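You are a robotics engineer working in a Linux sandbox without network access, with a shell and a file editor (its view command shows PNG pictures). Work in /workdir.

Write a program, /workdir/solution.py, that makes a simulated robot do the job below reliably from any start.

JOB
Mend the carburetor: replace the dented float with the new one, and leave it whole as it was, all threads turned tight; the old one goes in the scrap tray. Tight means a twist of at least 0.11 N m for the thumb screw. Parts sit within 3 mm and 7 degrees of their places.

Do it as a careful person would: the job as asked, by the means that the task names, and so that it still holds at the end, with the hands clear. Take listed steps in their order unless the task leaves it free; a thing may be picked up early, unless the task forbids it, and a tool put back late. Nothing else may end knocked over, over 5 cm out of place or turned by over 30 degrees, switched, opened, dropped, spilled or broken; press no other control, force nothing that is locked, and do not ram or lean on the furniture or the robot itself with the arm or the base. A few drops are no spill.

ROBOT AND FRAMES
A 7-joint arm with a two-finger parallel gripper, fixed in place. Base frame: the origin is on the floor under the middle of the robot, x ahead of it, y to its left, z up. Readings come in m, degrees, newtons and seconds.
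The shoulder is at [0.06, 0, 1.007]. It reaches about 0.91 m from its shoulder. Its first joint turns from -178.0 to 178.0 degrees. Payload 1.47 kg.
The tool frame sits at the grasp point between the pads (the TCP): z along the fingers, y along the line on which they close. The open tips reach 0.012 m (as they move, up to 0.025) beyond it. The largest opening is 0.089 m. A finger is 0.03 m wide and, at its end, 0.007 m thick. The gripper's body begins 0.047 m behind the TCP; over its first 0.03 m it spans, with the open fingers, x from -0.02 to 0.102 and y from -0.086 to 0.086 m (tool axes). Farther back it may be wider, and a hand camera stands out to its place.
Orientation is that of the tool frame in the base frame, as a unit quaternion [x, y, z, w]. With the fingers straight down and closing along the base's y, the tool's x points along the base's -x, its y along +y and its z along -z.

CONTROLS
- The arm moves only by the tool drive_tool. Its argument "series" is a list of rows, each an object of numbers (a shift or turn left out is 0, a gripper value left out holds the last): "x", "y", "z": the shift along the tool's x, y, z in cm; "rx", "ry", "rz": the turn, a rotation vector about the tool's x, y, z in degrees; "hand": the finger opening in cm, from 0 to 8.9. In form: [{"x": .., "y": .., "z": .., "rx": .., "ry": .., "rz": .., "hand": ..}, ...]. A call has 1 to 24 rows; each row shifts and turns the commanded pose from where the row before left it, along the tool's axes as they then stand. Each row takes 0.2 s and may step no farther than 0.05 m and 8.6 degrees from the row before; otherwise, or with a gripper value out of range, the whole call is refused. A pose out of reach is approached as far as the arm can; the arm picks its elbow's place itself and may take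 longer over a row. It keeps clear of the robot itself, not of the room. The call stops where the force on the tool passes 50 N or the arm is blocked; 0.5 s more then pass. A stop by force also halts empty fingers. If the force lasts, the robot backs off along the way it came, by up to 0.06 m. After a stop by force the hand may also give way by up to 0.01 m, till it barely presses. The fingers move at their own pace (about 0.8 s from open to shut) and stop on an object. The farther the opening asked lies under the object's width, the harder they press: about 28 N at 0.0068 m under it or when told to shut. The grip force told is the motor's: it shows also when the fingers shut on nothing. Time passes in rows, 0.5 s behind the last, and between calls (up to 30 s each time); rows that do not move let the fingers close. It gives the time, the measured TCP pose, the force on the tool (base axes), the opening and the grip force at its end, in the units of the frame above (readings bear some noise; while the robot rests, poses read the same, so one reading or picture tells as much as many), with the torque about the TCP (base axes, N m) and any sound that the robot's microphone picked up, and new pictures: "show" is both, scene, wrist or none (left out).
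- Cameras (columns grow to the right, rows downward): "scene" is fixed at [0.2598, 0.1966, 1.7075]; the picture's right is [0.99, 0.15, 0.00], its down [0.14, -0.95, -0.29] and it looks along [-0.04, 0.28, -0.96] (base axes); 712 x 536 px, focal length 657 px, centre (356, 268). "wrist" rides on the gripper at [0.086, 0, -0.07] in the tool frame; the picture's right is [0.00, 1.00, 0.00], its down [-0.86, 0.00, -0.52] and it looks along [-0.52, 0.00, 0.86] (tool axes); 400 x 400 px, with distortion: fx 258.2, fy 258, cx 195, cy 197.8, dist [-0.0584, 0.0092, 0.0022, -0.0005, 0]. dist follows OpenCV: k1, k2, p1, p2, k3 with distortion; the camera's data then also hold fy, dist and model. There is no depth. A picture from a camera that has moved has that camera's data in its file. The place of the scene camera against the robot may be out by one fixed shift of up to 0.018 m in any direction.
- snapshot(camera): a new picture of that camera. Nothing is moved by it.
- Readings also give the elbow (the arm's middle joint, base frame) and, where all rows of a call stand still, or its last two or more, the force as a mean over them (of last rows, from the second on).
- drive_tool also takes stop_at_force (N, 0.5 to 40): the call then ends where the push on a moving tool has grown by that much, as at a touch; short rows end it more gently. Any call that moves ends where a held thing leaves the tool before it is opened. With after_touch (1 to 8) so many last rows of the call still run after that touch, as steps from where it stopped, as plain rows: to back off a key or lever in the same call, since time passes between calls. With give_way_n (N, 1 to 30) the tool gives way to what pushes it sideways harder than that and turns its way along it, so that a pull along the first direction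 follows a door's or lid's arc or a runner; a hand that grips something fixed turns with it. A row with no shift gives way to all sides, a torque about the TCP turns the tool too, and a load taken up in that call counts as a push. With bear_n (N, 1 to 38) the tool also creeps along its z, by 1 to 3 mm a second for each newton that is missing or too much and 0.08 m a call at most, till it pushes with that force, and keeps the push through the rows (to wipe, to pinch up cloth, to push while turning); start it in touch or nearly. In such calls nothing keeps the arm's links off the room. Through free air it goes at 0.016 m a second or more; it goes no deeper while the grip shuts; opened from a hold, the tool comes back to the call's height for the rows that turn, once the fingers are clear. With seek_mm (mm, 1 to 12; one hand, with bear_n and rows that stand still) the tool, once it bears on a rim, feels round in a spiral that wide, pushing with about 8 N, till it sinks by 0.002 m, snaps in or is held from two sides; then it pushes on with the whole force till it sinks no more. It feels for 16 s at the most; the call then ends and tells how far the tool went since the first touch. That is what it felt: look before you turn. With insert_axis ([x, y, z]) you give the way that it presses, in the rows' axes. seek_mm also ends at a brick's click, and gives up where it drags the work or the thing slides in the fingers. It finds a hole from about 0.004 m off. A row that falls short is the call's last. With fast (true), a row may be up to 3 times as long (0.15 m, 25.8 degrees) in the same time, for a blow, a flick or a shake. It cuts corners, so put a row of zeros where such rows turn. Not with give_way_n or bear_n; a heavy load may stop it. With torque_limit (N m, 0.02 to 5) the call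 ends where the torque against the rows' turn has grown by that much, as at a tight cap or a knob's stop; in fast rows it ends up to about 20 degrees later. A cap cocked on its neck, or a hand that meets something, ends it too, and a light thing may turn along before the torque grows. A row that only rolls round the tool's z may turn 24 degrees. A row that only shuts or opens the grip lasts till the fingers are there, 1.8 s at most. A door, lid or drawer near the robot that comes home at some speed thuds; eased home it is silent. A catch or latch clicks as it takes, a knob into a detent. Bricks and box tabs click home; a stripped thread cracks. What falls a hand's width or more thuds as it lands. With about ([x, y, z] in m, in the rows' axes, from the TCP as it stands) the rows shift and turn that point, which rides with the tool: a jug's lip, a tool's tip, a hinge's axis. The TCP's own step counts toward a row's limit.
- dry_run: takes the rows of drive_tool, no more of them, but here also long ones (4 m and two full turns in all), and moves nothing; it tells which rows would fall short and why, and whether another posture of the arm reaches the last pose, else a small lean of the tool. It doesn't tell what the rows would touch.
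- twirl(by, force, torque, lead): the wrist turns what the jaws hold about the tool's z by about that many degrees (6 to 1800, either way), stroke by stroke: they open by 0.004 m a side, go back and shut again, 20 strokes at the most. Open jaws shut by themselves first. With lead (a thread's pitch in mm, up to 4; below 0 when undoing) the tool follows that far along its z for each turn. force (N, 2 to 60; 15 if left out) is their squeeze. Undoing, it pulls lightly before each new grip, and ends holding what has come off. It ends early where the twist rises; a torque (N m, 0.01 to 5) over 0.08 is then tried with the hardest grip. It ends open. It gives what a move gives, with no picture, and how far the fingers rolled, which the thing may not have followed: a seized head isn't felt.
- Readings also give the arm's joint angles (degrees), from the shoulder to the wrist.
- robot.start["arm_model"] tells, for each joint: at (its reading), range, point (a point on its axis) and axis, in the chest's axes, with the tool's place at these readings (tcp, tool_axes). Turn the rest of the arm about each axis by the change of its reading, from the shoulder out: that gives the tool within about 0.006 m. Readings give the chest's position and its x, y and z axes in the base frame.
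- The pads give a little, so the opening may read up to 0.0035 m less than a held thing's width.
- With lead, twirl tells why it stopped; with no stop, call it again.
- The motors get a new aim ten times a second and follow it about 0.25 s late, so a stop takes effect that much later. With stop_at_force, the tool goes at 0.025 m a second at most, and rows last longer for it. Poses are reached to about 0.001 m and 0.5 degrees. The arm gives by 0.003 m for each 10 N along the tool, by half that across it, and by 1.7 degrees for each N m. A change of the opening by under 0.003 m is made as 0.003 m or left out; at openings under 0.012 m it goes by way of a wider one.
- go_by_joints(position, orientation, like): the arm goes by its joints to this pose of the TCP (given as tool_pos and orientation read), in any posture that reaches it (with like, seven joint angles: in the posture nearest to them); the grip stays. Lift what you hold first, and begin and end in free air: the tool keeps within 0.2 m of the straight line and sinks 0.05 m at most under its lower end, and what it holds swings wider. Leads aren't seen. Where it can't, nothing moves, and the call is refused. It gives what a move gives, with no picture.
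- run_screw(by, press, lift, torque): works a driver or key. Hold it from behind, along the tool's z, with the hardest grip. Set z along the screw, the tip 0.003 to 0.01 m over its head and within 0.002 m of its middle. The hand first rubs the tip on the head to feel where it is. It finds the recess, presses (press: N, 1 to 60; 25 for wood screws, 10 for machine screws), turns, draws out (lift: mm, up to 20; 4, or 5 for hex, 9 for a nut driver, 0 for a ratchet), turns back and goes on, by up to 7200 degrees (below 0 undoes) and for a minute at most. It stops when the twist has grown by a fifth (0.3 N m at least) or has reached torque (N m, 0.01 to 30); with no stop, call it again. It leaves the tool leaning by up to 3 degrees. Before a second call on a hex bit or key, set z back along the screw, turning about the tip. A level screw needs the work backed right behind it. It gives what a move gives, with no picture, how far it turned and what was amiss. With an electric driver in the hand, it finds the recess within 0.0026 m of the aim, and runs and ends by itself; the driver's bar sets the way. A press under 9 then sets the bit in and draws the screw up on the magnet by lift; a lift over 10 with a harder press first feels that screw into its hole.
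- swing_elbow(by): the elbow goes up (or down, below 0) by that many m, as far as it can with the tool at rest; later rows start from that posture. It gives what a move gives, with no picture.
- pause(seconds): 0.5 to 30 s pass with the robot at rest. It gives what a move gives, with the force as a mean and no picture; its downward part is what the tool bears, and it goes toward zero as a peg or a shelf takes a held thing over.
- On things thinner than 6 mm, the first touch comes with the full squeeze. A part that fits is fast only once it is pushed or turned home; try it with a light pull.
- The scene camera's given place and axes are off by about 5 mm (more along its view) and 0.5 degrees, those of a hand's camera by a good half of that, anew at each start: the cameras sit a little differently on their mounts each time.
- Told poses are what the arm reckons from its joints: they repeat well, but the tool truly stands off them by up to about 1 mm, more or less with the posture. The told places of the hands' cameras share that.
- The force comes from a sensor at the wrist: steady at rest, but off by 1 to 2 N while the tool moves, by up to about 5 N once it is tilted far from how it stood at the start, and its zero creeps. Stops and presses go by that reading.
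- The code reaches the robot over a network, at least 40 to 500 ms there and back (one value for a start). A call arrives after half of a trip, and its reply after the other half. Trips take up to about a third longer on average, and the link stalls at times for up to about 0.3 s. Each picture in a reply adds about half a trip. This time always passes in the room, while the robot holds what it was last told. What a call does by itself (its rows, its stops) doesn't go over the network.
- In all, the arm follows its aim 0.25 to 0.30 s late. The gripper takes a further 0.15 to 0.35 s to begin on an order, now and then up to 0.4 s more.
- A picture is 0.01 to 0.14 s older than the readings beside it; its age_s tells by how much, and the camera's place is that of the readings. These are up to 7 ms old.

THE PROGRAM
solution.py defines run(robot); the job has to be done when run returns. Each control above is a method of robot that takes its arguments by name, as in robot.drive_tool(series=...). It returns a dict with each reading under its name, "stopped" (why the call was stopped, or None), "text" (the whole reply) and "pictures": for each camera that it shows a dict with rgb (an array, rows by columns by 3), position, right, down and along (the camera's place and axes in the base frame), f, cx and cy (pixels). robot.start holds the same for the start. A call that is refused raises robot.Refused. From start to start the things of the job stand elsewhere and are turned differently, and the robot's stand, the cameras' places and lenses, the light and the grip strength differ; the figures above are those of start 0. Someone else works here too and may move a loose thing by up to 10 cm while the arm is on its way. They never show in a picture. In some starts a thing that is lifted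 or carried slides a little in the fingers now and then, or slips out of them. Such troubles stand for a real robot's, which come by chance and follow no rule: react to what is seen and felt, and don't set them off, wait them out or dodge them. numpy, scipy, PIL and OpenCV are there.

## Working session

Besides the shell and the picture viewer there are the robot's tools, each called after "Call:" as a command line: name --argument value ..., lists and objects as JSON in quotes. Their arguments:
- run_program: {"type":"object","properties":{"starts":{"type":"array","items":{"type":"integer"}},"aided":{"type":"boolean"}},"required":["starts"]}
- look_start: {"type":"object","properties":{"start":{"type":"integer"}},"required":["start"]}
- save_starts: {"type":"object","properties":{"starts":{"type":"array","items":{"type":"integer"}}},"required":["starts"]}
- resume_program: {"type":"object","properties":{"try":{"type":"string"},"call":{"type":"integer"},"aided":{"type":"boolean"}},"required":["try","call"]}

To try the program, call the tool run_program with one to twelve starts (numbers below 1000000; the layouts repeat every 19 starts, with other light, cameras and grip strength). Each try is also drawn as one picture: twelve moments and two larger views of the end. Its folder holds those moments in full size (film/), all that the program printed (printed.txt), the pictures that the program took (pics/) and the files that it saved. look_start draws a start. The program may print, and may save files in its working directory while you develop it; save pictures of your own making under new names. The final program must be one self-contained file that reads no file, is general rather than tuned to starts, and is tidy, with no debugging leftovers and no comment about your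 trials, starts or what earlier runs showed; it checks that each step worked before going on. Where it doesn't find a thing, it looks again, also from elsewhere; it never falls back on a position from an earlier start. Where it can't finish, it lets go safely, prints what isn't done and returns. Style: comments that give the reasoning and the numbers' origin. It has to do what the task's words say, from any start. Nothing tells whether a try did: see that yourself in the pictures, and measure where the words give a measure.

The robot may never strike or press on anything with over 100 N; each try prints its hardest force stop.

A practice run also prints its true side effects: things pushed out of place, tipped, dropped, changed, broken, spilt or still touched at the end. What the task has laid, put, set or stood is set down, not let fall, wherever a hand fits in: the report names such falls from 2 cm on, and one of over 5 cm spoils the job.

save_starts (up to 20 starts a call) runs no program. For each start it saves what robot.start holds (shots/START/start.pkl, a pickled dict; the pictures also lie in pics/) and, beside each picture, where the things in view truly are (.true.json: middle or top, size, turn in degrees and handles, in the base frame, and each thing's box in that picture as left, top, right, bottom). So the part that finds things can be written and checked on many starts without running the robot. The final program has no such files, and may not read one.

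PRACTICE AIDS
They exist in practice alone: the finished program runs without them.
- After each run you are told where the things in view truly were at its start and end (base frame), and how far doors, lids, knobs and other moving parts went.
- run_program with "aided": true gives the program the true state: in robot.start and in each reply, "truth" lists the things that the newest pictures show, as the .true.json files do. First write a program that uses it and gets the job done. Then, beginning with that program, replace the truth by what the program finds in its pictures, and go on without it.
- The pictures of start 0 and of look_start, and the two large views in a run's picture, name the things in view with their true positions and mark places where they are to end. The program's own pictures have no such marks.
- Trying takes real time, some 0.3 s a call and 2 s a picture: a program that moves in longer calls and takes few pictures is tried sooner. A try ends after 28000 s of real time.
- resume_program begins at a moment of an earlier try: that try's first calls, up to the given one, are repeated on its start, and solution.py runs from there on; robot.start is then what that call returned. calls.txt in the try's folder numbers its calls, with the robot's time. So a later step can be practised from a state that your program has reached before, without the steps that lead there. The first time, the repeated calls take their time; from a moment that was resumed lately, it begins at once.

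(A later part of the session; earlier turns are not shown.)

View /workdir/v/m.png

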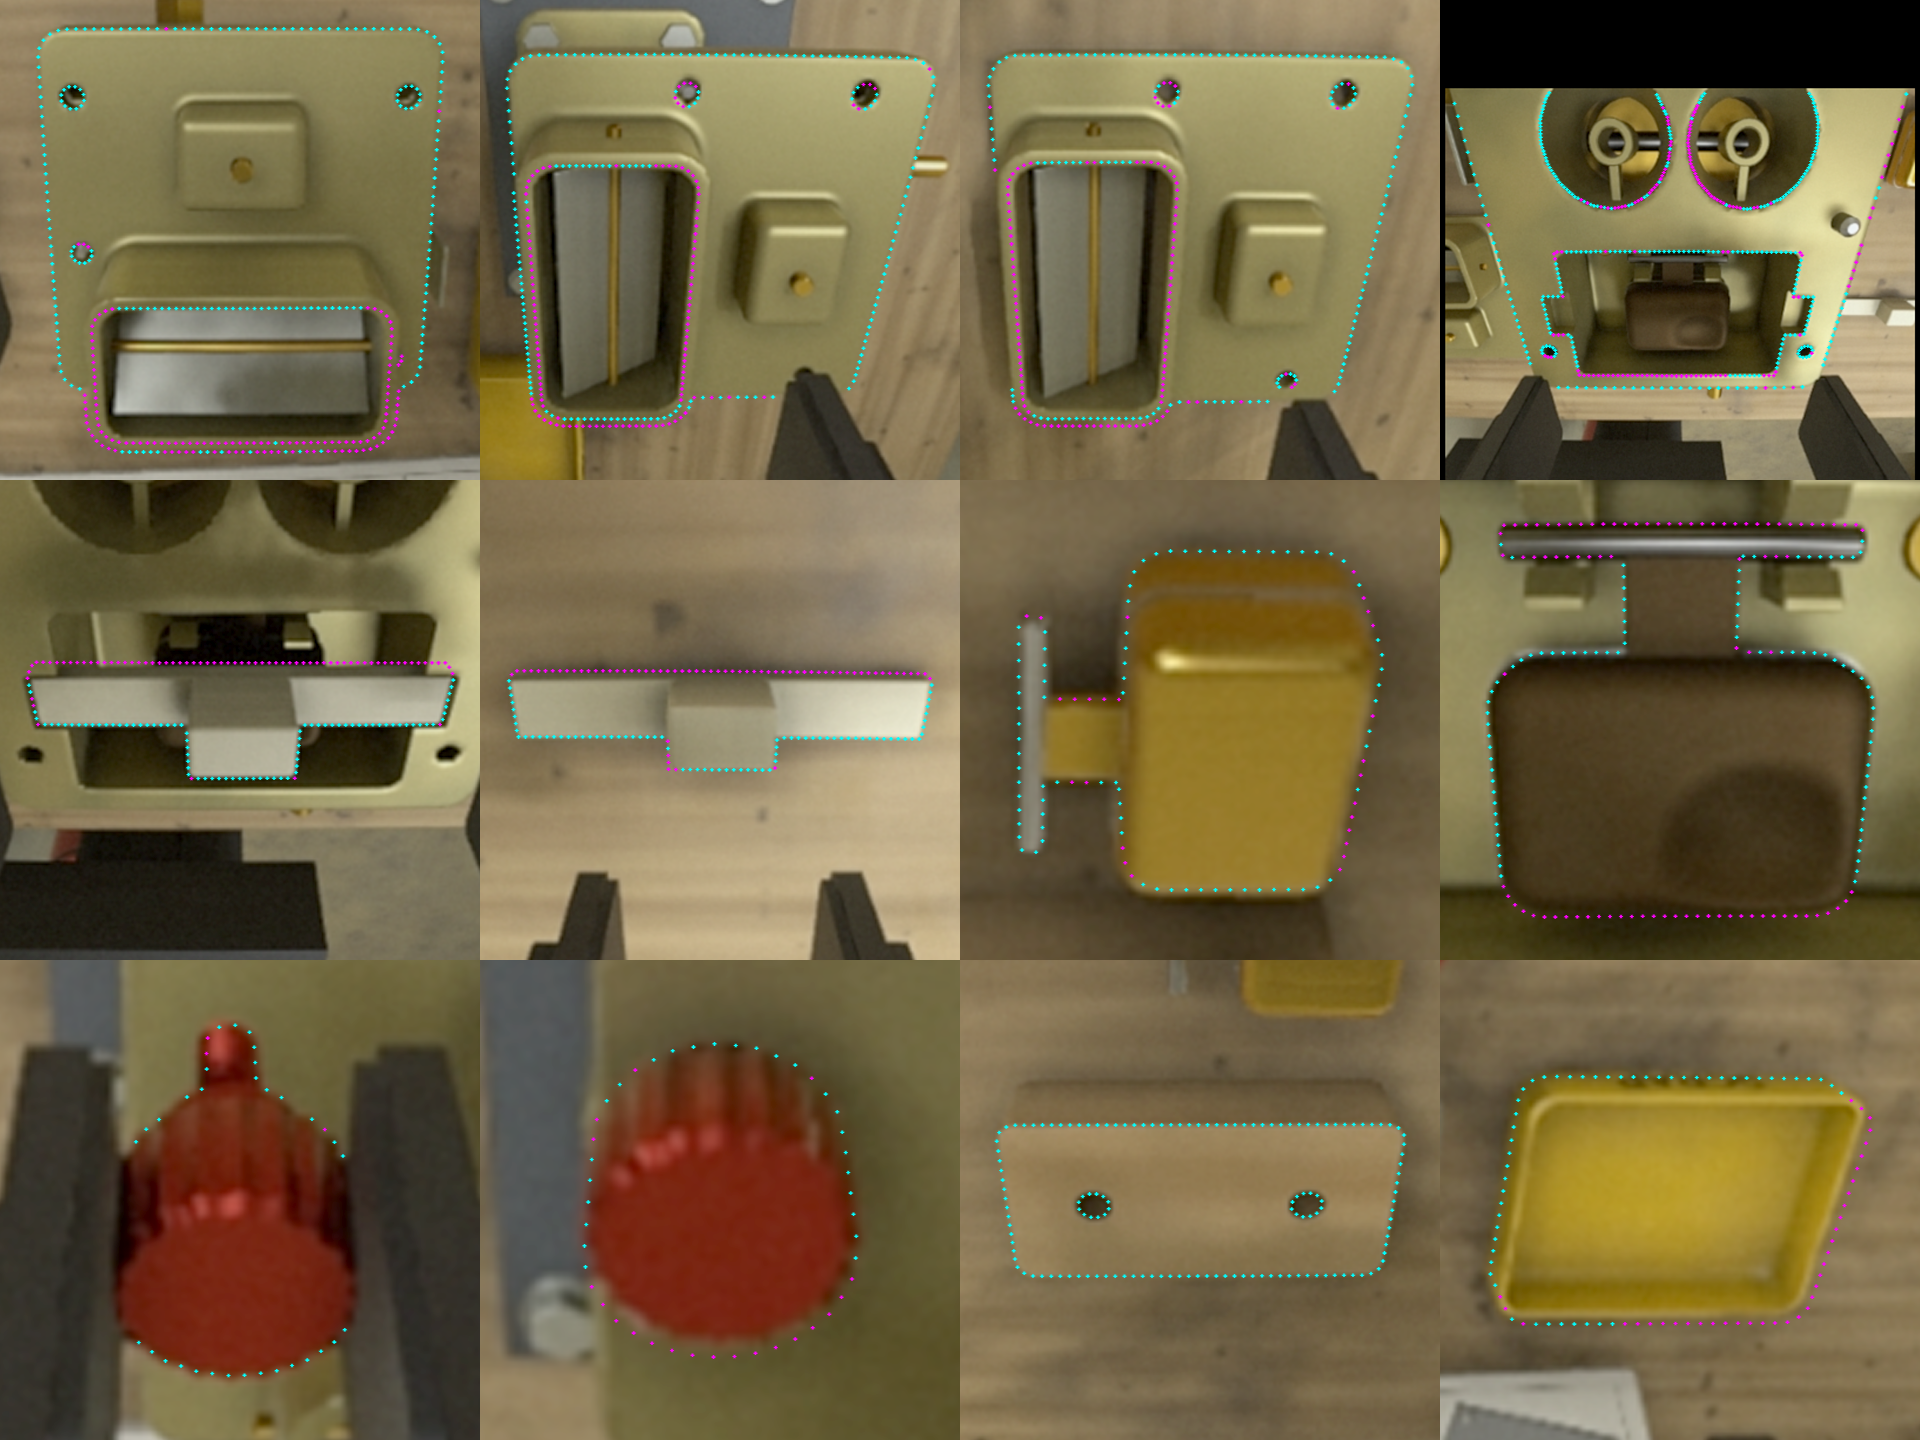

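```bash
cd /workdir && ls -la . src dev runs | head -100 && cat src/10_geometry.py
```

```text
.:
total 44
drwxr-xr-x  9 agent agent 4096 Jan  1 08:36 .
drwxr-xr-x 22 root  root  4096 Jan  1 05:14 ..
drwxr-xr-x  2 agent agent 4096 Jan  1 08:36 dev
drwxr-xr-x  2 agent agent 4096 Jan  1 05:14 pics
drwxr-xr-x 21 agent agent 4096 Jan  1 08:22 runs
drwxr-xr-x 21 agent agent 4096 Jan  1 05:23 shots
-rw-r--r--  1 agent agent 5851 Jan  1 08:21 solution.py
drwxr-xr-x  2 agent agent 4096 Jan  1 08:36 src
drwxr-xr-x  3 agent agent 4096 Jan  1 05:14 start0
drwxr-xr-x  2 agent agent 4096 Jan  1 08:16 v

dev:
total 96
drwxr-xr-x 2 agent agent 4096 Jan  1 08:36 .
drwxr-xr-x 9 agent agent 4096 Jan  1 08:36 ..
-rw-r--r-- 1 agent agent 2780 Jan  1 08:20 ba.py
-rw-r--r-- 1 agent agent 3091 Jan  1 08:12 base.py
-rw-r--r-- 1 agent agent  176 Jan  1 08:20 c1.npy
-rw-r--r-- 1 agent agent  176 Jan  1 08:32 c19.npy
-rw-r--r-- 1 agent agent  176 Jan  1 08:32 c20.npy
-rw-r--r-- 1 agent agent  176 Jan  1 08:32 c22.npy
-rw-r--r-- 1 agent agent  176 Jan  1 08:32 c23.npy
-rw-r--r-- 1 agent agent  176 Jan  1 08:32 c24.npy
-rw-r--r-- 1 agent agent  176 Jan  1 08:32 c25.npy
-rw-r--r-- 1 agent agent  176 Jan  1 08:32 c26.npy
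-rw-r--r-- 1 agent agent  176 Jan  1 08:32 c29.npy
-rw-r--r-- 1 agent agent  176 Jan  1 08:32 c32.npy
-rw-r--r-- 1 agent agent  176 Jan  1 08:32 c33.npy
-rw-r--r-- 1 agent agent  176 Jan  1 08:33 c34.npy
-rw-r--r-- 1 agent agent  176 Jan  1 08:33 c35.npy
-rw-r--r-- 1 agent agent 2358 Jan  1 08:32 caltest.py
-rw-r--r-- 1 agent agent 1219 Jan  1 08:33 col.py
-rw-r--r-- 1 agent agent 1562 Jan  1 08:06 geo.py
-rw-r--r-- 1 agent agent  933 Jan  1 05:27 mont.py
-rw-r--r-- 1 agent agent 1541 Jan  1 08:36 off.py
-rw-r--r-- 1 agent agent 1527 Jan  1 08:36 t1.py

runs:
total 84
drwxr-xr-x 21 agent agent 4096 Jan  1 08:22 .
drwxr-xr-x  9 agent agent 4096 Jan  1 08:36 ..
drwxr-xr-x  4 agent agent 4096 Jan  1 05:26 002_start1
drwxr-xr-x  4 agent agent 4096 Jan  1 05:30 003_start1
drwxr-xr-x  4 agent agent 4096 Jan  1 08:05 004_start1
drwxr-xr-x  4 agent agent 4096 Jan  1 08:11 005_start1
drwxr-xr-x  4 agent agent 4096 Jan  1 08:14 006_start1
drwxr-xr-x  4 agent agent 4096 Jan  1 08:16 007_start1
drwxr-xr-x  4 agent agent 4096 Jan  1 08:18 008_start1
drwxr-xr-x  4 agent agent 4096 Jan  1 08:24 009_start19
drwxr-xr-x  4 agent agent 4096 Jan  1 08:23 009_start20
drwxr-xr-x  4 agent agent 4096 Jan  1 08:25 009_start22
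drwxr-xr-x  4 agent agent 4096 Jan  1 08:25 009_start23
drwxr-xr-x  4 agent agent 4096 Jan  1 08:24 009_start24
drwxr-xr-x  4 agent agent 4096 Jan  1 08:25 009_start25
drwxr-xr-x  4 agent agent 4096 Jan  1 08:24 009_start26
drwxr-xr-x  4 agent agent 4096 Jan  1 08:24 009_start29
drwxr-xr-x  4 agent agent 4096 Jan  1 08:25 009_start32
drwxr-xr-x  4 agent agent 4096 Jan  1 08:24 009_start33
drwxr-xr-x  4 agent agent 4096 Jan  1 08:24 009_start34
drwxr-xr-x  4 agent agent 4096 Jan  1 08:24 009_start35

src:
total 36
drwxr-xr-x 2 agent agent  4096 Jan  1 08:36 .
drwxr-xr-x 9 agent agent  4096 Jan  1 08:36 ..
-rw-r--r-- 1 agent agent  2224 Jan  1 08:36 10_geometry.py
-rw-r--r-- 1 agent agent  5961 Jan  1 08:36 20_parts.py
-rw-r--r-- 1 agent agent 14156 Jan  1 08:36 30_vision.py
import itertools
from collections import namedtuple
from functools import cached_property

import cv2
import numpy as np
from scipy.optimize import least_squares
from scipy.spatial import ConvexHull
from scipy.spatial.transform import Rotation

MM = 0.001
UP = np.array([0.0, 0.0, 1.0])


class Trouble(Exception):
    """A step did not work; the caller looks again and tries anew."""


class Dropped(Trouble):
    """The part is no longer between the fingers."""


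# --------------------------------------------------------------------------
# Poses (4 x 4 matrices, metres and degrees)
# --------------------------------------------------------------------------

def pose(x=0.0, y=0.0, z=0.0, yaw=0.0, pitch=0.0, roll=0.0):
    return frame(Rotation.from_euler("ZYX", [yaw, pitch, roll], degrees=True).as_matrix(), [x, y, z])


def frame(axes, origin):
    T = np.eye(4)
    T[:3, :3], T[:3, 3] = axes, origin
    return T


def inverse(T):
    return frame(T[:3, :3].T, -T[:3, :3].T @ T[:3, 3])


def place(T, points):
    return np.asarray(points, float) @ T[:3, :3].T + T[:3, 3]


def shifted(T, by):
    return frame(T[:3, :3], T[:3, 3] + by)


def at_height(T, z):
    return shifted(T, (z - T[2, 3]) * UP)


def turn_matrix(rotation_vector):
    return Rotation.from_rotvec(rotation_vector).as_matrix()


def turn_vector(axes):
    return Rotation.from_matrix(axes).as_rotvec()


def wrap(angle):
    return (angle + 180.0) % 360.0 - 180.0


def bearing(v):
    return np.degrees(np.arctan2(v[1], v[0]))


def lean(T):
    """Angle between a part's z and the vertical."""
    return np.degrees(np.arccos(np.clip(T[2, 2], -1.0, 1.0)))


def apart(A, B):
    """Distance and angle between two poses."""
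    return np.linalg.norm(A[:3, 3] - B[:3, 3]), np.degrees(np.linalg.norm(turn_vector(A[:3, :3].T @ B[:3, :3])))


def between(A, B, share):
    return frame(A[:3, :3] @ turn_matrix(share * turn_vector(A[:3, :3].T @ B[:3, :3])),
                 A[:3, 3] + share * (B[:3, 3] - A[:3, 3]))


def hand_down(position, side, tilt=0.0):
    """Fingers down, the camera towards the bearing `side`. A tilt of 31 degrees makes it look straight down."""
    return pose(*position, yaw=side, roll=180.0) @ pose(pitch=tilt)
```

```bash
cd /workdir && cat src/20_parts.py
```

```text
# --------------------------------------------------------------------------
# Shapes. Sizes are in mm, measured on the parts in rectified pictures and by touch.
# --------------------------------------------------------------------------

def outline(half_x, half_y, radius, z, x=0.0, y=0.0, steps=6):
    """Corners of a rounded rectangle (or a circle), anticlockwise."""
    corners = []
    for k, (sx, sy) in enumerate([(1, 1), (-1, 1), (-1, -1), (1, -1)]):
        a = np.radians(90 * k + np.linspace(1, 89, steps))
        corners.append(np.c_[x + sx * (half_x - radius) + radius * np.cos(a),
                             y + sy * (half_y - radius) + radius * np.sin(a), np.full(steps, z)])
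    return np.vstack(corners) * MM


def circle(radius, z, x=0.0, y=0.0):
    return outline(radius, radius, radius, z, x, y)


def prism(half_x, half_y, radius, z0, z1, x=0.0, y=0.0, bevel=0.0):
    """An upright prism with rounded corners; `bevel` rounds its upper and lower edges."""
    rings = []
    for a in np.radians([0, 30, 60, 90] if bevel else [0]):
        inset, drop = bevel * (1 - np.cos(a)), bevel * (1 - np.sin(a))
        rings += [outline(half_x - inset, half_y - inset, radius - inset, z, x, y) for z in (z0 + drop, z1 - drop)]
    return np.vstack(rings)


def cylinder(radius, z0, z1, x=0.0, y=0.0):
    return prism(radius, radius, radius, z0, z1, x, y)


def box(x0, x1, y0, y1, z0, z1):
    return np.array(list(itertools.product((x0, x1), (y0, y1), (z0, z1)))) * MM


class Solid:
    """A convex body. `cue` names the colour measure that is high inside its silhouette; without one it only hides."""

    def __init__(self, points, cue=None):
        self.points, self.cue = points, cue
        self.faces = np.unique(ConvexHull(points).equations.round(6), axis=0)

    def hides(self, eye, points, slack):
        """Which sight lines from the eye to the points run through the body, grown by `slack`."""
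        normals, offsets = self.faces[:, :3], self.faces[:, 3] - slack
        start, rate = normals @ eye + offsets, (points - eye) @ normals.T
        share = -start / np.where(np.abs(rate) < 1e-9, 1e-9, rate)
        enter = np.where(rate < 0, share, 0.0).max(axis=1)
        leave = np.where(rate >= 0, share, 1.0).min(axis=1)
        return enter < np.minimum(leave, 1.0)

    def distance(self, points):
        """Distance to the farthest face plane: negative inside, never more than the true distance outside."""
        return (points @ self.faces[:, :3].T + self.faces[:, 3]).max(axis=1)


# A shape is seen by the silhouettes of its solids and by its rims (closed curves with a cue).
Shape = namedtuple("Shape", "name solids rims")

# The carburetor's frame: origin in the middle of the body's top face, x along the two screws, y towards the barrels.
BENCH_Z = -115 * MM
SCREW_HOLES = [(50, -40), (-50, -40)]
DOWELS = [(50, 10), (-50, 48)]

BODY = Shape("carburetor body",
             [Solid(prism(59, 59, 8, -8, -0.2), "any")] + [Solid(cylinder(3, 0, 10, *d)) for d in DOWELS],
             [(np.array([(40, 0, 0), (-40, 0, 0), (-40, -16, 0), (-47.5, -16, 0), (-47.5, -32, 0), (-40, -32, 0),
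                         (-40, -52, 0), (40, -52, 0), (40, -32, 0), (47.5, -32, 0), (47.5, -16, 0),
                         (40, -16, 0)]) * MM, "dark")]
             + [(circle(17.7, 0, x, 31), "dark") for x in (-20, 20)]
             + [(circle(2.8, 0, *h), "dark") for h in SCREW_HOLES])

HORN = Shape("air horn",
             [Solid(prism(60, 60, 8, 0, 6, bevel=1.5), "any"), Solid(prism(43, 24, 10, 6, 38, 0, 31), "any"),
              Solid(prism(19, 14, 5, 6, 21, 0, -24))],
             [(outline(40, 21, 7, 38, 0, 31), "any")]
             + [(circle(3.5, 6, *h), "dark") for h in SCREW_HOLES] + [(circle(3.3, 6, *d), "dark") for d in DOWELS])

# A screw's origin is the middle of its knurled head, so that it is the same in a grip whichever way it points.
SCREW = Shape("thumb screw",
              [Solid(cylinder(10, -6.5, 6.5), "red"), Solid(cylinder(6.5, -12.5, -6.5), "red"),
               Solid(cylinder(2.4, -26.5, -12.5), "red")], [])
SCREW_HEAD = Shape("thumb screw", SCREW.solids[:1], [])

# The baffle's origin is the middle of its knob's top.
BAFFLE = Shape("baffle",
               [Solid(box(-46.5, 46.5, -7, 7, -21, -16), "pale"), Solid(box(-11, 11, -7, 7, -16, 0), "pale")], [])


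def float_shape(name, cue):
    """A float's origin is the middle of its body; its hinge pin lies towards +y, above the middle."""
    return Shape(name, [Solid(prism(21, 14, 5, -10, 10, bevel=3.5), cue), Solid(box(-6, 6, 14, 24.5, 2, 4), cue),
                        Solid(cylinder(1.5, -18.5, 18.5, 3, 25.7)[:, ::-1], "pale")], [])


NEW_FLOAT = float_shape("new float", "brass")
OLD_FLOAT = float_shape("dented float", "brown")

# Block and tray have their origins on the bench.
BLOCK_HOLES = [(22, 0), (-22, 0)]
BLOCK = Shape("screw block", [Solid(prism(40, 20, 4, 0, 17.8))],
              [(outline(40, 20, 4, 18), "light")] + [(circle(3.2, 18, *h), "dark") for h in BLOCK_HOLES])
TRAY = Shape("scrap tray", [Solid(prism(65, 50, 10, 0, 28), "yellow")], [])


def fingertip_reach(opening):
    """How far the tips stand beyond the TCP: the fingers swing on an arc (touched on a bench)."""
    return np.interp(opening, np.array([0, 15, 28, 40, 55, 70, 89]) * MM,
                     np.array([24.3, 25.2, 25.0, 24.2, 22.2, 18.6, 12.3]) * MM)


def hand_boxes(opening):
    """The hand in the tool frame: tips, fingers and links of both sides, then palm, wrist and camera."""
    tip, gap = fingertip_reach(opening) / MM, opening / MM / 2
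    side = [box(-15, 15, gap, gap + 7, tip - 8, tip), box(-15, 15, gap, gap + 14, tip - 36, tip - 8),
            box(-17, 17, gap, gap + 30, tip - 50, tip - 36), box(-19, 19, gap, gap + 42, -95, tip - 50)]
    return side + [b * [1, -1, 1] for b in side] + [
        box(-22, 22, -55, 55, -80, -47), box(-42, 42, -55, 55, -260, -80), box(42, 104, -24, 24, -125, -47)]
```

```bash
cd /workdir && cat src/30_vision.py
```

```text
# --------------------------------------------------------------------------
# Pictures
# --------------------------------------------------------------------------

# Colour measures on channels divided by the bench's colour, which cancels lamp and colour cast. Each is scaled
# so that it steps by about 1 from the bench to the material that it stands for.
CUES = {
    "red": lambda r, g, b: 2.3 * (r - g) / (r + g + 0.3),
    "yellow": lambda r, g, b: 2.5 * (g - b) / (g + b + 0.3),
    # Polished brass is yellow, but white where it mirrors the lamp.
    "brass": lambda r, g, b: np.clip(np.maximum(3.3 * (g - b) / (g + b + 0.3), 1.8 * (g + r - b - 1.5)), -0.2, 1.0),
    "brown": lambda r, g, b: np.clip(1.6 * (1.0 - g), -0.2, 1.0) * np.clip(1 + 5 * (r - g) / (r + g + 0.1), 0, 1),
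    "pale": lambda r, g, b: np.clip(2.0 * (b - r), -0.2, 1.2),
    "olive": lambda r, g, b: 18.0 * (g - r) / (r + g + 0.3),
    "dark": lambda r, g, b: -2.0 * np.sqrt(g),
    "light": lambda r, g, b: 3.0 * g,
}


def camera_pose(picture):
    u, _, vt = np.linalg.svd(np.column_stack([picture["right"], picture["down"], picture["along"]]))
    return frame(u @ vt, picture["position"])


def bench_colour(pictures):
    """The bench is the commonest warm colour: brighter than the shadows, with red > green > blue."""
    rgb = np.vstack([cv2.blur(p["rgb"], (5, 5))[::4, ::4].reshape(-1, 3) for p in pictures]).astype(float) + 1
    chroma = np.log(rgb[:, :2] / rgb[:, 1:])
    warm = (chroma[:, 0] > 0.12) & (chroma[:, 0] < 0.5) & (chroma[:, 1] > 0.2) & (chroma[:, 1] < 0.8)
    warm &= rgb[:, 1] > 30
    return np.median(rgb[warm] if warm.sum() > 100 else rgb, axis=0)


class View:
    """A picture with its camera's pose and, for the hand's camera, the tool's pose and the fingers that hide things."""

    def __init__(self, picture, wood, camera, tool=None, opening=0.0):
        self.rgb, self.wood, self.camera, self.tool, self.opening = picture["rgb"], wood, camera, tool, opening
        self.focal = np.array([picture["f"], picture.get("fy", picture["f"])])
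        self.centre = np.array([picture["cx"], picture["cy"]])
        self.distortion = np.array(picture.get("dist", np.zeros(5)), float)
        self.eye = camera[:3, 3]
        self.cues = {}

    @cached_property
    def channels(self):
        return cv2.GaussianBlur(self.rgb.astype(np.float32), (0, 0), 0.7) / self.wood.astype(np.float32)

    @cached_property
    def fingers(self):
        if self.tool is None:
            return []
        return [Solid(place(self.tool, b)) for b in hand_boxes(self.opening)[:8]]

    def cue(self, name):
        if name not in self.cues:
            r, g, b = cv2.split(self.channels)
            self.cues[name] = (np.dstack([2.5 * np.sqrt(g), 0.7 * CUES["olive"](r, g, b), CUES["yellow"](r, g, b)])
                               if name == "any" else CUES[name](r, g, b))
        return self.cues[name]

    def project(self, points):
        local = (points - self.eye) @ self.camera[:3, :3]
        depth = np.maximum(local[..., 2], 0.005)
        x, y = np.clip(local[..., 0] / depth, -1.5, 1.5), np.clip(local[..., 1] / depth, -1.5, 1.5)
        k1, k2, p1, p2, k3 = self.distortion
        r2 = x * x + y * y
        gain = 1 + r2 * (k1 + r2 * (k2 + r2 * k3))
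        return np.stack([x * gain + 2 * p1 * x * y + p2 * (r2 + 2 * x * x),
                         y * gain + p1 * (r2 + 2 * y * y) + 2 * p2 * x * y], -1) * self.focal + self.centre

    def local_rays(self, pixels):
        matrix = np.array([[self.focal[0], 0, self.centre[0]], [0, self.focal[1], self.centre[1]], [0, 0, 1]])
        flat = cv2.undistortPoints(np.asarray(pixels, float).reshape(-1, 1, 2), matrix, self.distortion)
        return np.c_[flat.reshape(-1, 2), np.ones(len(flat))]

    def on_level(self, pixels, z):
        rays = self.local_rays(pixels) @ self.camera[:3, :3].T
        return self.eye + rays * ((z - self.eye[2]) / np.minimum(rays[:, 2], -1e-3))[:, None]

    def shows(self, points, blockers=()):
        """Which points lie in the picture, clear of its border, of the fingers and of other things."""
        height, width = self.rgb.shape[:2]
        uv = self.project(points)
        # The palm covers the lowest twentieth of the hand camera's picture.
        low = height - 4 if self.tool is None else 0.93 * height
        good = (uv[:, 0] > 3) & (uv[:, 0] < width - 4) & (uv[:, 1] > 3) & (uv[:, 1] < low)
        for solid in itertools.chain(self.fingers, blockers):
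            good &= ~solid.hides(self.eye, points, 1.0 * MM)
        return good

    def read(self, image, uv):
        uv = uv.astype(np.float32)
        return cv2.remap(image, uv[..., 0], uv[..., 1], cv2.INTER_LINEAR, borderMode=cv2.BORDER_REPLICATE)

    def blobs(self, cue, level=0.5):
        """Middle pixel and pixel count of each patch of a cue."""
        mask = cv2.morphologyEx((cv2.GaussianBlur(self.cue(cue), (0, 0), 1.0) > level).astype(np.uint8),
                                cv2.MORPH_OPEN, np.ones((3, 3)))
        _, _, stats, middles = cv2.connectedComponentsWithStats(mask)
        return list(zip(middles[1:], stats[1:, cv2.CC_STAT_AREA]))

    def pixel_size(self, point):
        return max((point - self.eye) @ self.camera[:3, 2], 0.01) / self.focal[0]


# --------------------------------------------------------------------------
# Fitting a shape to the edges in pictures
# --------------------------------------------------------------------------

# `support` is the share of the shape's visible edges that the pictures confirm, `seen` the share that is visible,
# `by_cue` the support for each cue alone.
Fit = namedtuple("Fit", "pose support seen by_cue")

# How far a fit may move a pose: along three axes (m), then about them (rad).
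LYING = np.array([0.02, 0.02, 1e-5, 1e-4, 1e-4, 0.5])
LOOSE = np.array([0.02, 0.02, 0.01, 0.3, 0.3, 0.5])
# Between flat pads a part can only shift in their plane and turn about the closing line (tool axes).
PINCHED = np.array([0.004, 0.0005, 0.005, 0.003, 0.15, 0.003])


def along_curve(points, pixels):
    """Points every 3 pixels along a closed curve, with the unit normals on its right side in the picture."""
    step = np.roll(pixels, -1, axis=0) - pixels
    length = np.linalg.norm(step, axis=1) + 1e-9
    end = np.cumsum(length)
    count = int(np.clip(end[-1] / 3, 12, 160))
    at = (np.arange(count) + 0.5) * end[-1] / count
    k = np.searchsorted(end, at)
    share = 1 - (end[k] - at) / length[k]
    samples = points[k] + share[:, None] * (np.roll(points, -1, axis=0)[k] - points[k])
    area = np.sum(pixels[:, 0] * step[:, 1] - pixels[:, 1] * step[:, 0])
    return samples, np.sign(area) * np.c_[step[k, 1], -step[k, 0]] / length[k, None]


def visible_edges(shape, T, view, blockers):
    """For each cue, the visible edge points and their outward normals; also the count before the fingers hid any."""
    curves, eye = [], place(inverse(T), view.eye)
    for solid in shape.solids:
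        if solid.cue:
            points = place(T, solid.points)
            pixels = view.project(points)
            hull = cv2.convexHull(pixels.astype(np.float32), returnPoints=False).ravel()
            if len(hull) > 2:
                curves.append((*along_curve(points[hull], pixels[hull]), solid.cue, solid))
    for rim, cue in shape.rims:
        if eye[2] > rim[0, 2]:
            curves.append((*along_curve(place(T, rim), view.project(place(T, rim))), cue, None))
    edges, total = [], 0
    for points, normals, cue, owner in curves:
        local, keep = place(inverse(T), points), np.ones(len(points), bool)
        for solid in shape.solids:
            if owner is None:
                keep &= ~solid.hides(eye, local, -0.5 * MM)
            elif solid is not owner:
                # Against a body of the same colour a silhouette shows no edge, so the sight line is prolonged.
                behind = solid.cue == cue or solid.cue is None
                keep &= ~solid.hides(eye, eye + 2 * (local - eye) if behind else local, 0.3 * MM)
        total += keep.sum()
        keep &= view.shows(points, blockers)
        if keep.any():
            edges.append((points[keep], normals[keep], cue))
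    return edges, total


def find_edges(view, cue, pixels, normals, reach):
    """Offset along each normal to the best edge nearby, and whether it is strong enough to count."""
    steps = np.arange(-reach - 1, reach + 1.01, 0.5)
    profile = view.read(view.cue(cue), pixels[:, None] + steps[None, :, None] * normals[:, None])
    fall = profile[:, :-4] - profile[:, 4:]
    fall = np.linalg.norm(fall, axis=2) if cue == "any" else fall
    steps = steps[2:-2]
    peak = (fall[:, 1:-1] >= fall[:, :-2]) & (fall[:, 1:-1] >= fall[:, 2:])
    # Past a clear step more contrast says little, so nearness decides among strong edges.
    merit = peak * np.sqrt(np.clip(fall[:, 1:-1], 0, 1)) * np.exp(-0.5 * (steps[1:-1] / reach) ** 2)
    k, rows = merit.argmax(axis=1) + 1, np.arange(len(pixels))
    before, top, after = fall[rows, k - 1], fall[rows, k], fall[rows, k + 1]
    fine = 0.25 * (after - before) / np.maximum(2 * top - before - after, 1e-6)
    return steps[k] + np.clip(fine, -0.25, 0.25), (top > 0.15) & peak[rows, k - 1]


def fit(shape, T, views, freedom=LYING, axes=np.eye(3), reaches=(8, 6, 4, 3, 2.5), blockers=()):
    """Moves the pose T until the shape's edges lie on the pictures' edges, seeking ever fewer pixels away."""
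    moved = np.zeros(6)
    for reach in (*reaches, None):
        rows, offsets, strong, cues, total = [], [], [], [], 0
        for view in views:
            edges, count = visible_edges(shape, T, view, blockers)
            total += count
            for points, normals, cue in edges:
                pixels = view.project(points)
                offset, good = find_edges(view, cue, pixels, normals, reach or 2.5)
                slope = np.stack([((view.project(points + 1e-5 * a) - pixels) * normals).sum(axis=1) / 1e-5
                                  for a in np.eye(3)], axis=1)
                rows.append(np.c_[slope @ axes, np.cross(points - T[:3, 3], slope) @ axes])
                offsets.append(offset)
                strong.append(good)
                cues += [cue] * len(points)
        if not rows:
            return Fit(T, 0.0, 0.0, {})
        rows, offsets, strong, cues = np.vstack(rows), np.concatenate(offsets), np.concatenate(strong), np.array(cues)
        if reach is None:
            met = strong & (np.abs(offsets) < 1.2)
            return Fit(T, met.mean(), len(met) / total, {cue: met[cues == cue].mean() for cue in set(cues)})
        # Robust least squares, in units of the freedom, which also pulls gently back to the first guess.
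        rows, step = rows * freedom, np.zeros(6)
        for scale in reach * np.array([1.0, 0.5, 0.3, 0.2]):
            weight = strong / (1 + ((offsets - rows @ step) / scale) ** 2)
            step = np.linalg.solve((rows.T * weight) @ rows + 2 * np.eye(6), rows.T @ (weight * offsets) - 2 * moved)
        moved += step
        step *= freedom
        T = frame(turn_matrix(axes @ step[3:]) @ T[:3, :3], T[:3, 3] + axes @ step[:3])


def calibrate(views):
    """The correction to the hand camera's told pose that makes matching spots in the views meet in space.

    Returns it with the number of matches that bear it out and the heights of their spots."""
    sift = cv2.SIFT_create(contrastThreshold=0.01)
    spots = []
    for view in views:
        grey = cv2.cvtColor(view.rgb, cv2.COLOR_RGB2GRAY)
        # The fingers travel with the camera; they fill the picture's lower corners.
        mask = np.full(grey.shape, 255, np.uint8)
        height, width = grey.shape
        mask[int(0.55 * height):, :int(0.3 * width)] = mask[int(0.55 * height):, int(0.7 * width):] = 0
        keys, words = sift.detectAndCompute(grey, mask)
        if len(keys) > 10:
            # SIFT doubles the picture first and so tells places a quarter pixel too far right and down.
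            spots.append((view, view.local_rays(np.array([k.pt for k in keys]) - 0.25), words))
    pairs = [(a.camera, b.camera, rays_a[best.queryIdx], rays_b[best.trainIdx])
             for (a, rays_a, words_a), (b, rays_b, words_b) in itertools.combinations(spots, 2)
             if np.linalg.norm(a.eye - b.eye) > 0.02
             for best, second in cv2.BFMatcher().knnMatch(words_a, words_b, k=2)
             if best.distance < 0.75 * second.distance]
    if len(pairs) < 100:
        return np.eye(4), 0, np.zeros(0)

    def meet(correction, cameras_a, cameras_b, rays_a, rays_b):
        """Miss between the two sight lines in pixels, their lengths, their angle's cosine, the spot's height."""
        lines = []
        for cameras, rays in ((cameras_a, rays_a), (cameras_b, rays_b)):
            way = np.einsum("nij,nj->ni", cameras[:, :3, :3], rays @ turn_matrix(correction[3:]).T)
            lines += [cameras[:, :3, 3] + cameras[:, :3, :3] @ correction[:3],
                      way / np.linalg.norm(way, axis=1)[:, None]]
        p, a, q, b = lines
        cos, on_a, on_b = (a * b).sum(axis=1), ((q - p) * a).sum(axis=1), ((q - p) * b).sum(axis=1)
        sin2 = np.maximum(1 - cos ** 2, 1e-9)
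        s, t = (on_a - cos * on_b) / sin2, (cos * on_a - on_b) / sin2
        miss = ((q - p) * np.cross(a, b)).sum(axis=1) / np.sqrt(sin2) / np.hypot(s, t) * views[0].focal[0]
        return miss, np.minimum(s, t), np.maximum(s, t), cos, p[:, 2] + s * a[:, 2]

    columns = [np.array(c) for c in zip(*pairs)]
    correction = np.zeros(6)
    miss, near, far, cos, _ = meet(correction, *columns)
    # A camera that is off by under 1 cm misses by under 15 pixels; near-parallel lines tell nothing.
    columns = [c[(np.abs(miss) < 15) & (near > 0.05) & (far < 0.6) & (cos < 0.995)] for c in columns]
    for scale in (2.0, 0.7, 0.4):
        correction = least_squares(lambda c: meet(c, *columns)[0], correction, loss="cauchy", f_scale=scale,
                                   x_scale=0.001).x
    miss, *_, heights = meet(correction, *columns)
    good = np.abs(miss) < 0.7
    return frame(turn_matrix(correction[3:]), correction[:3]), good.sum(), heights[good]
```

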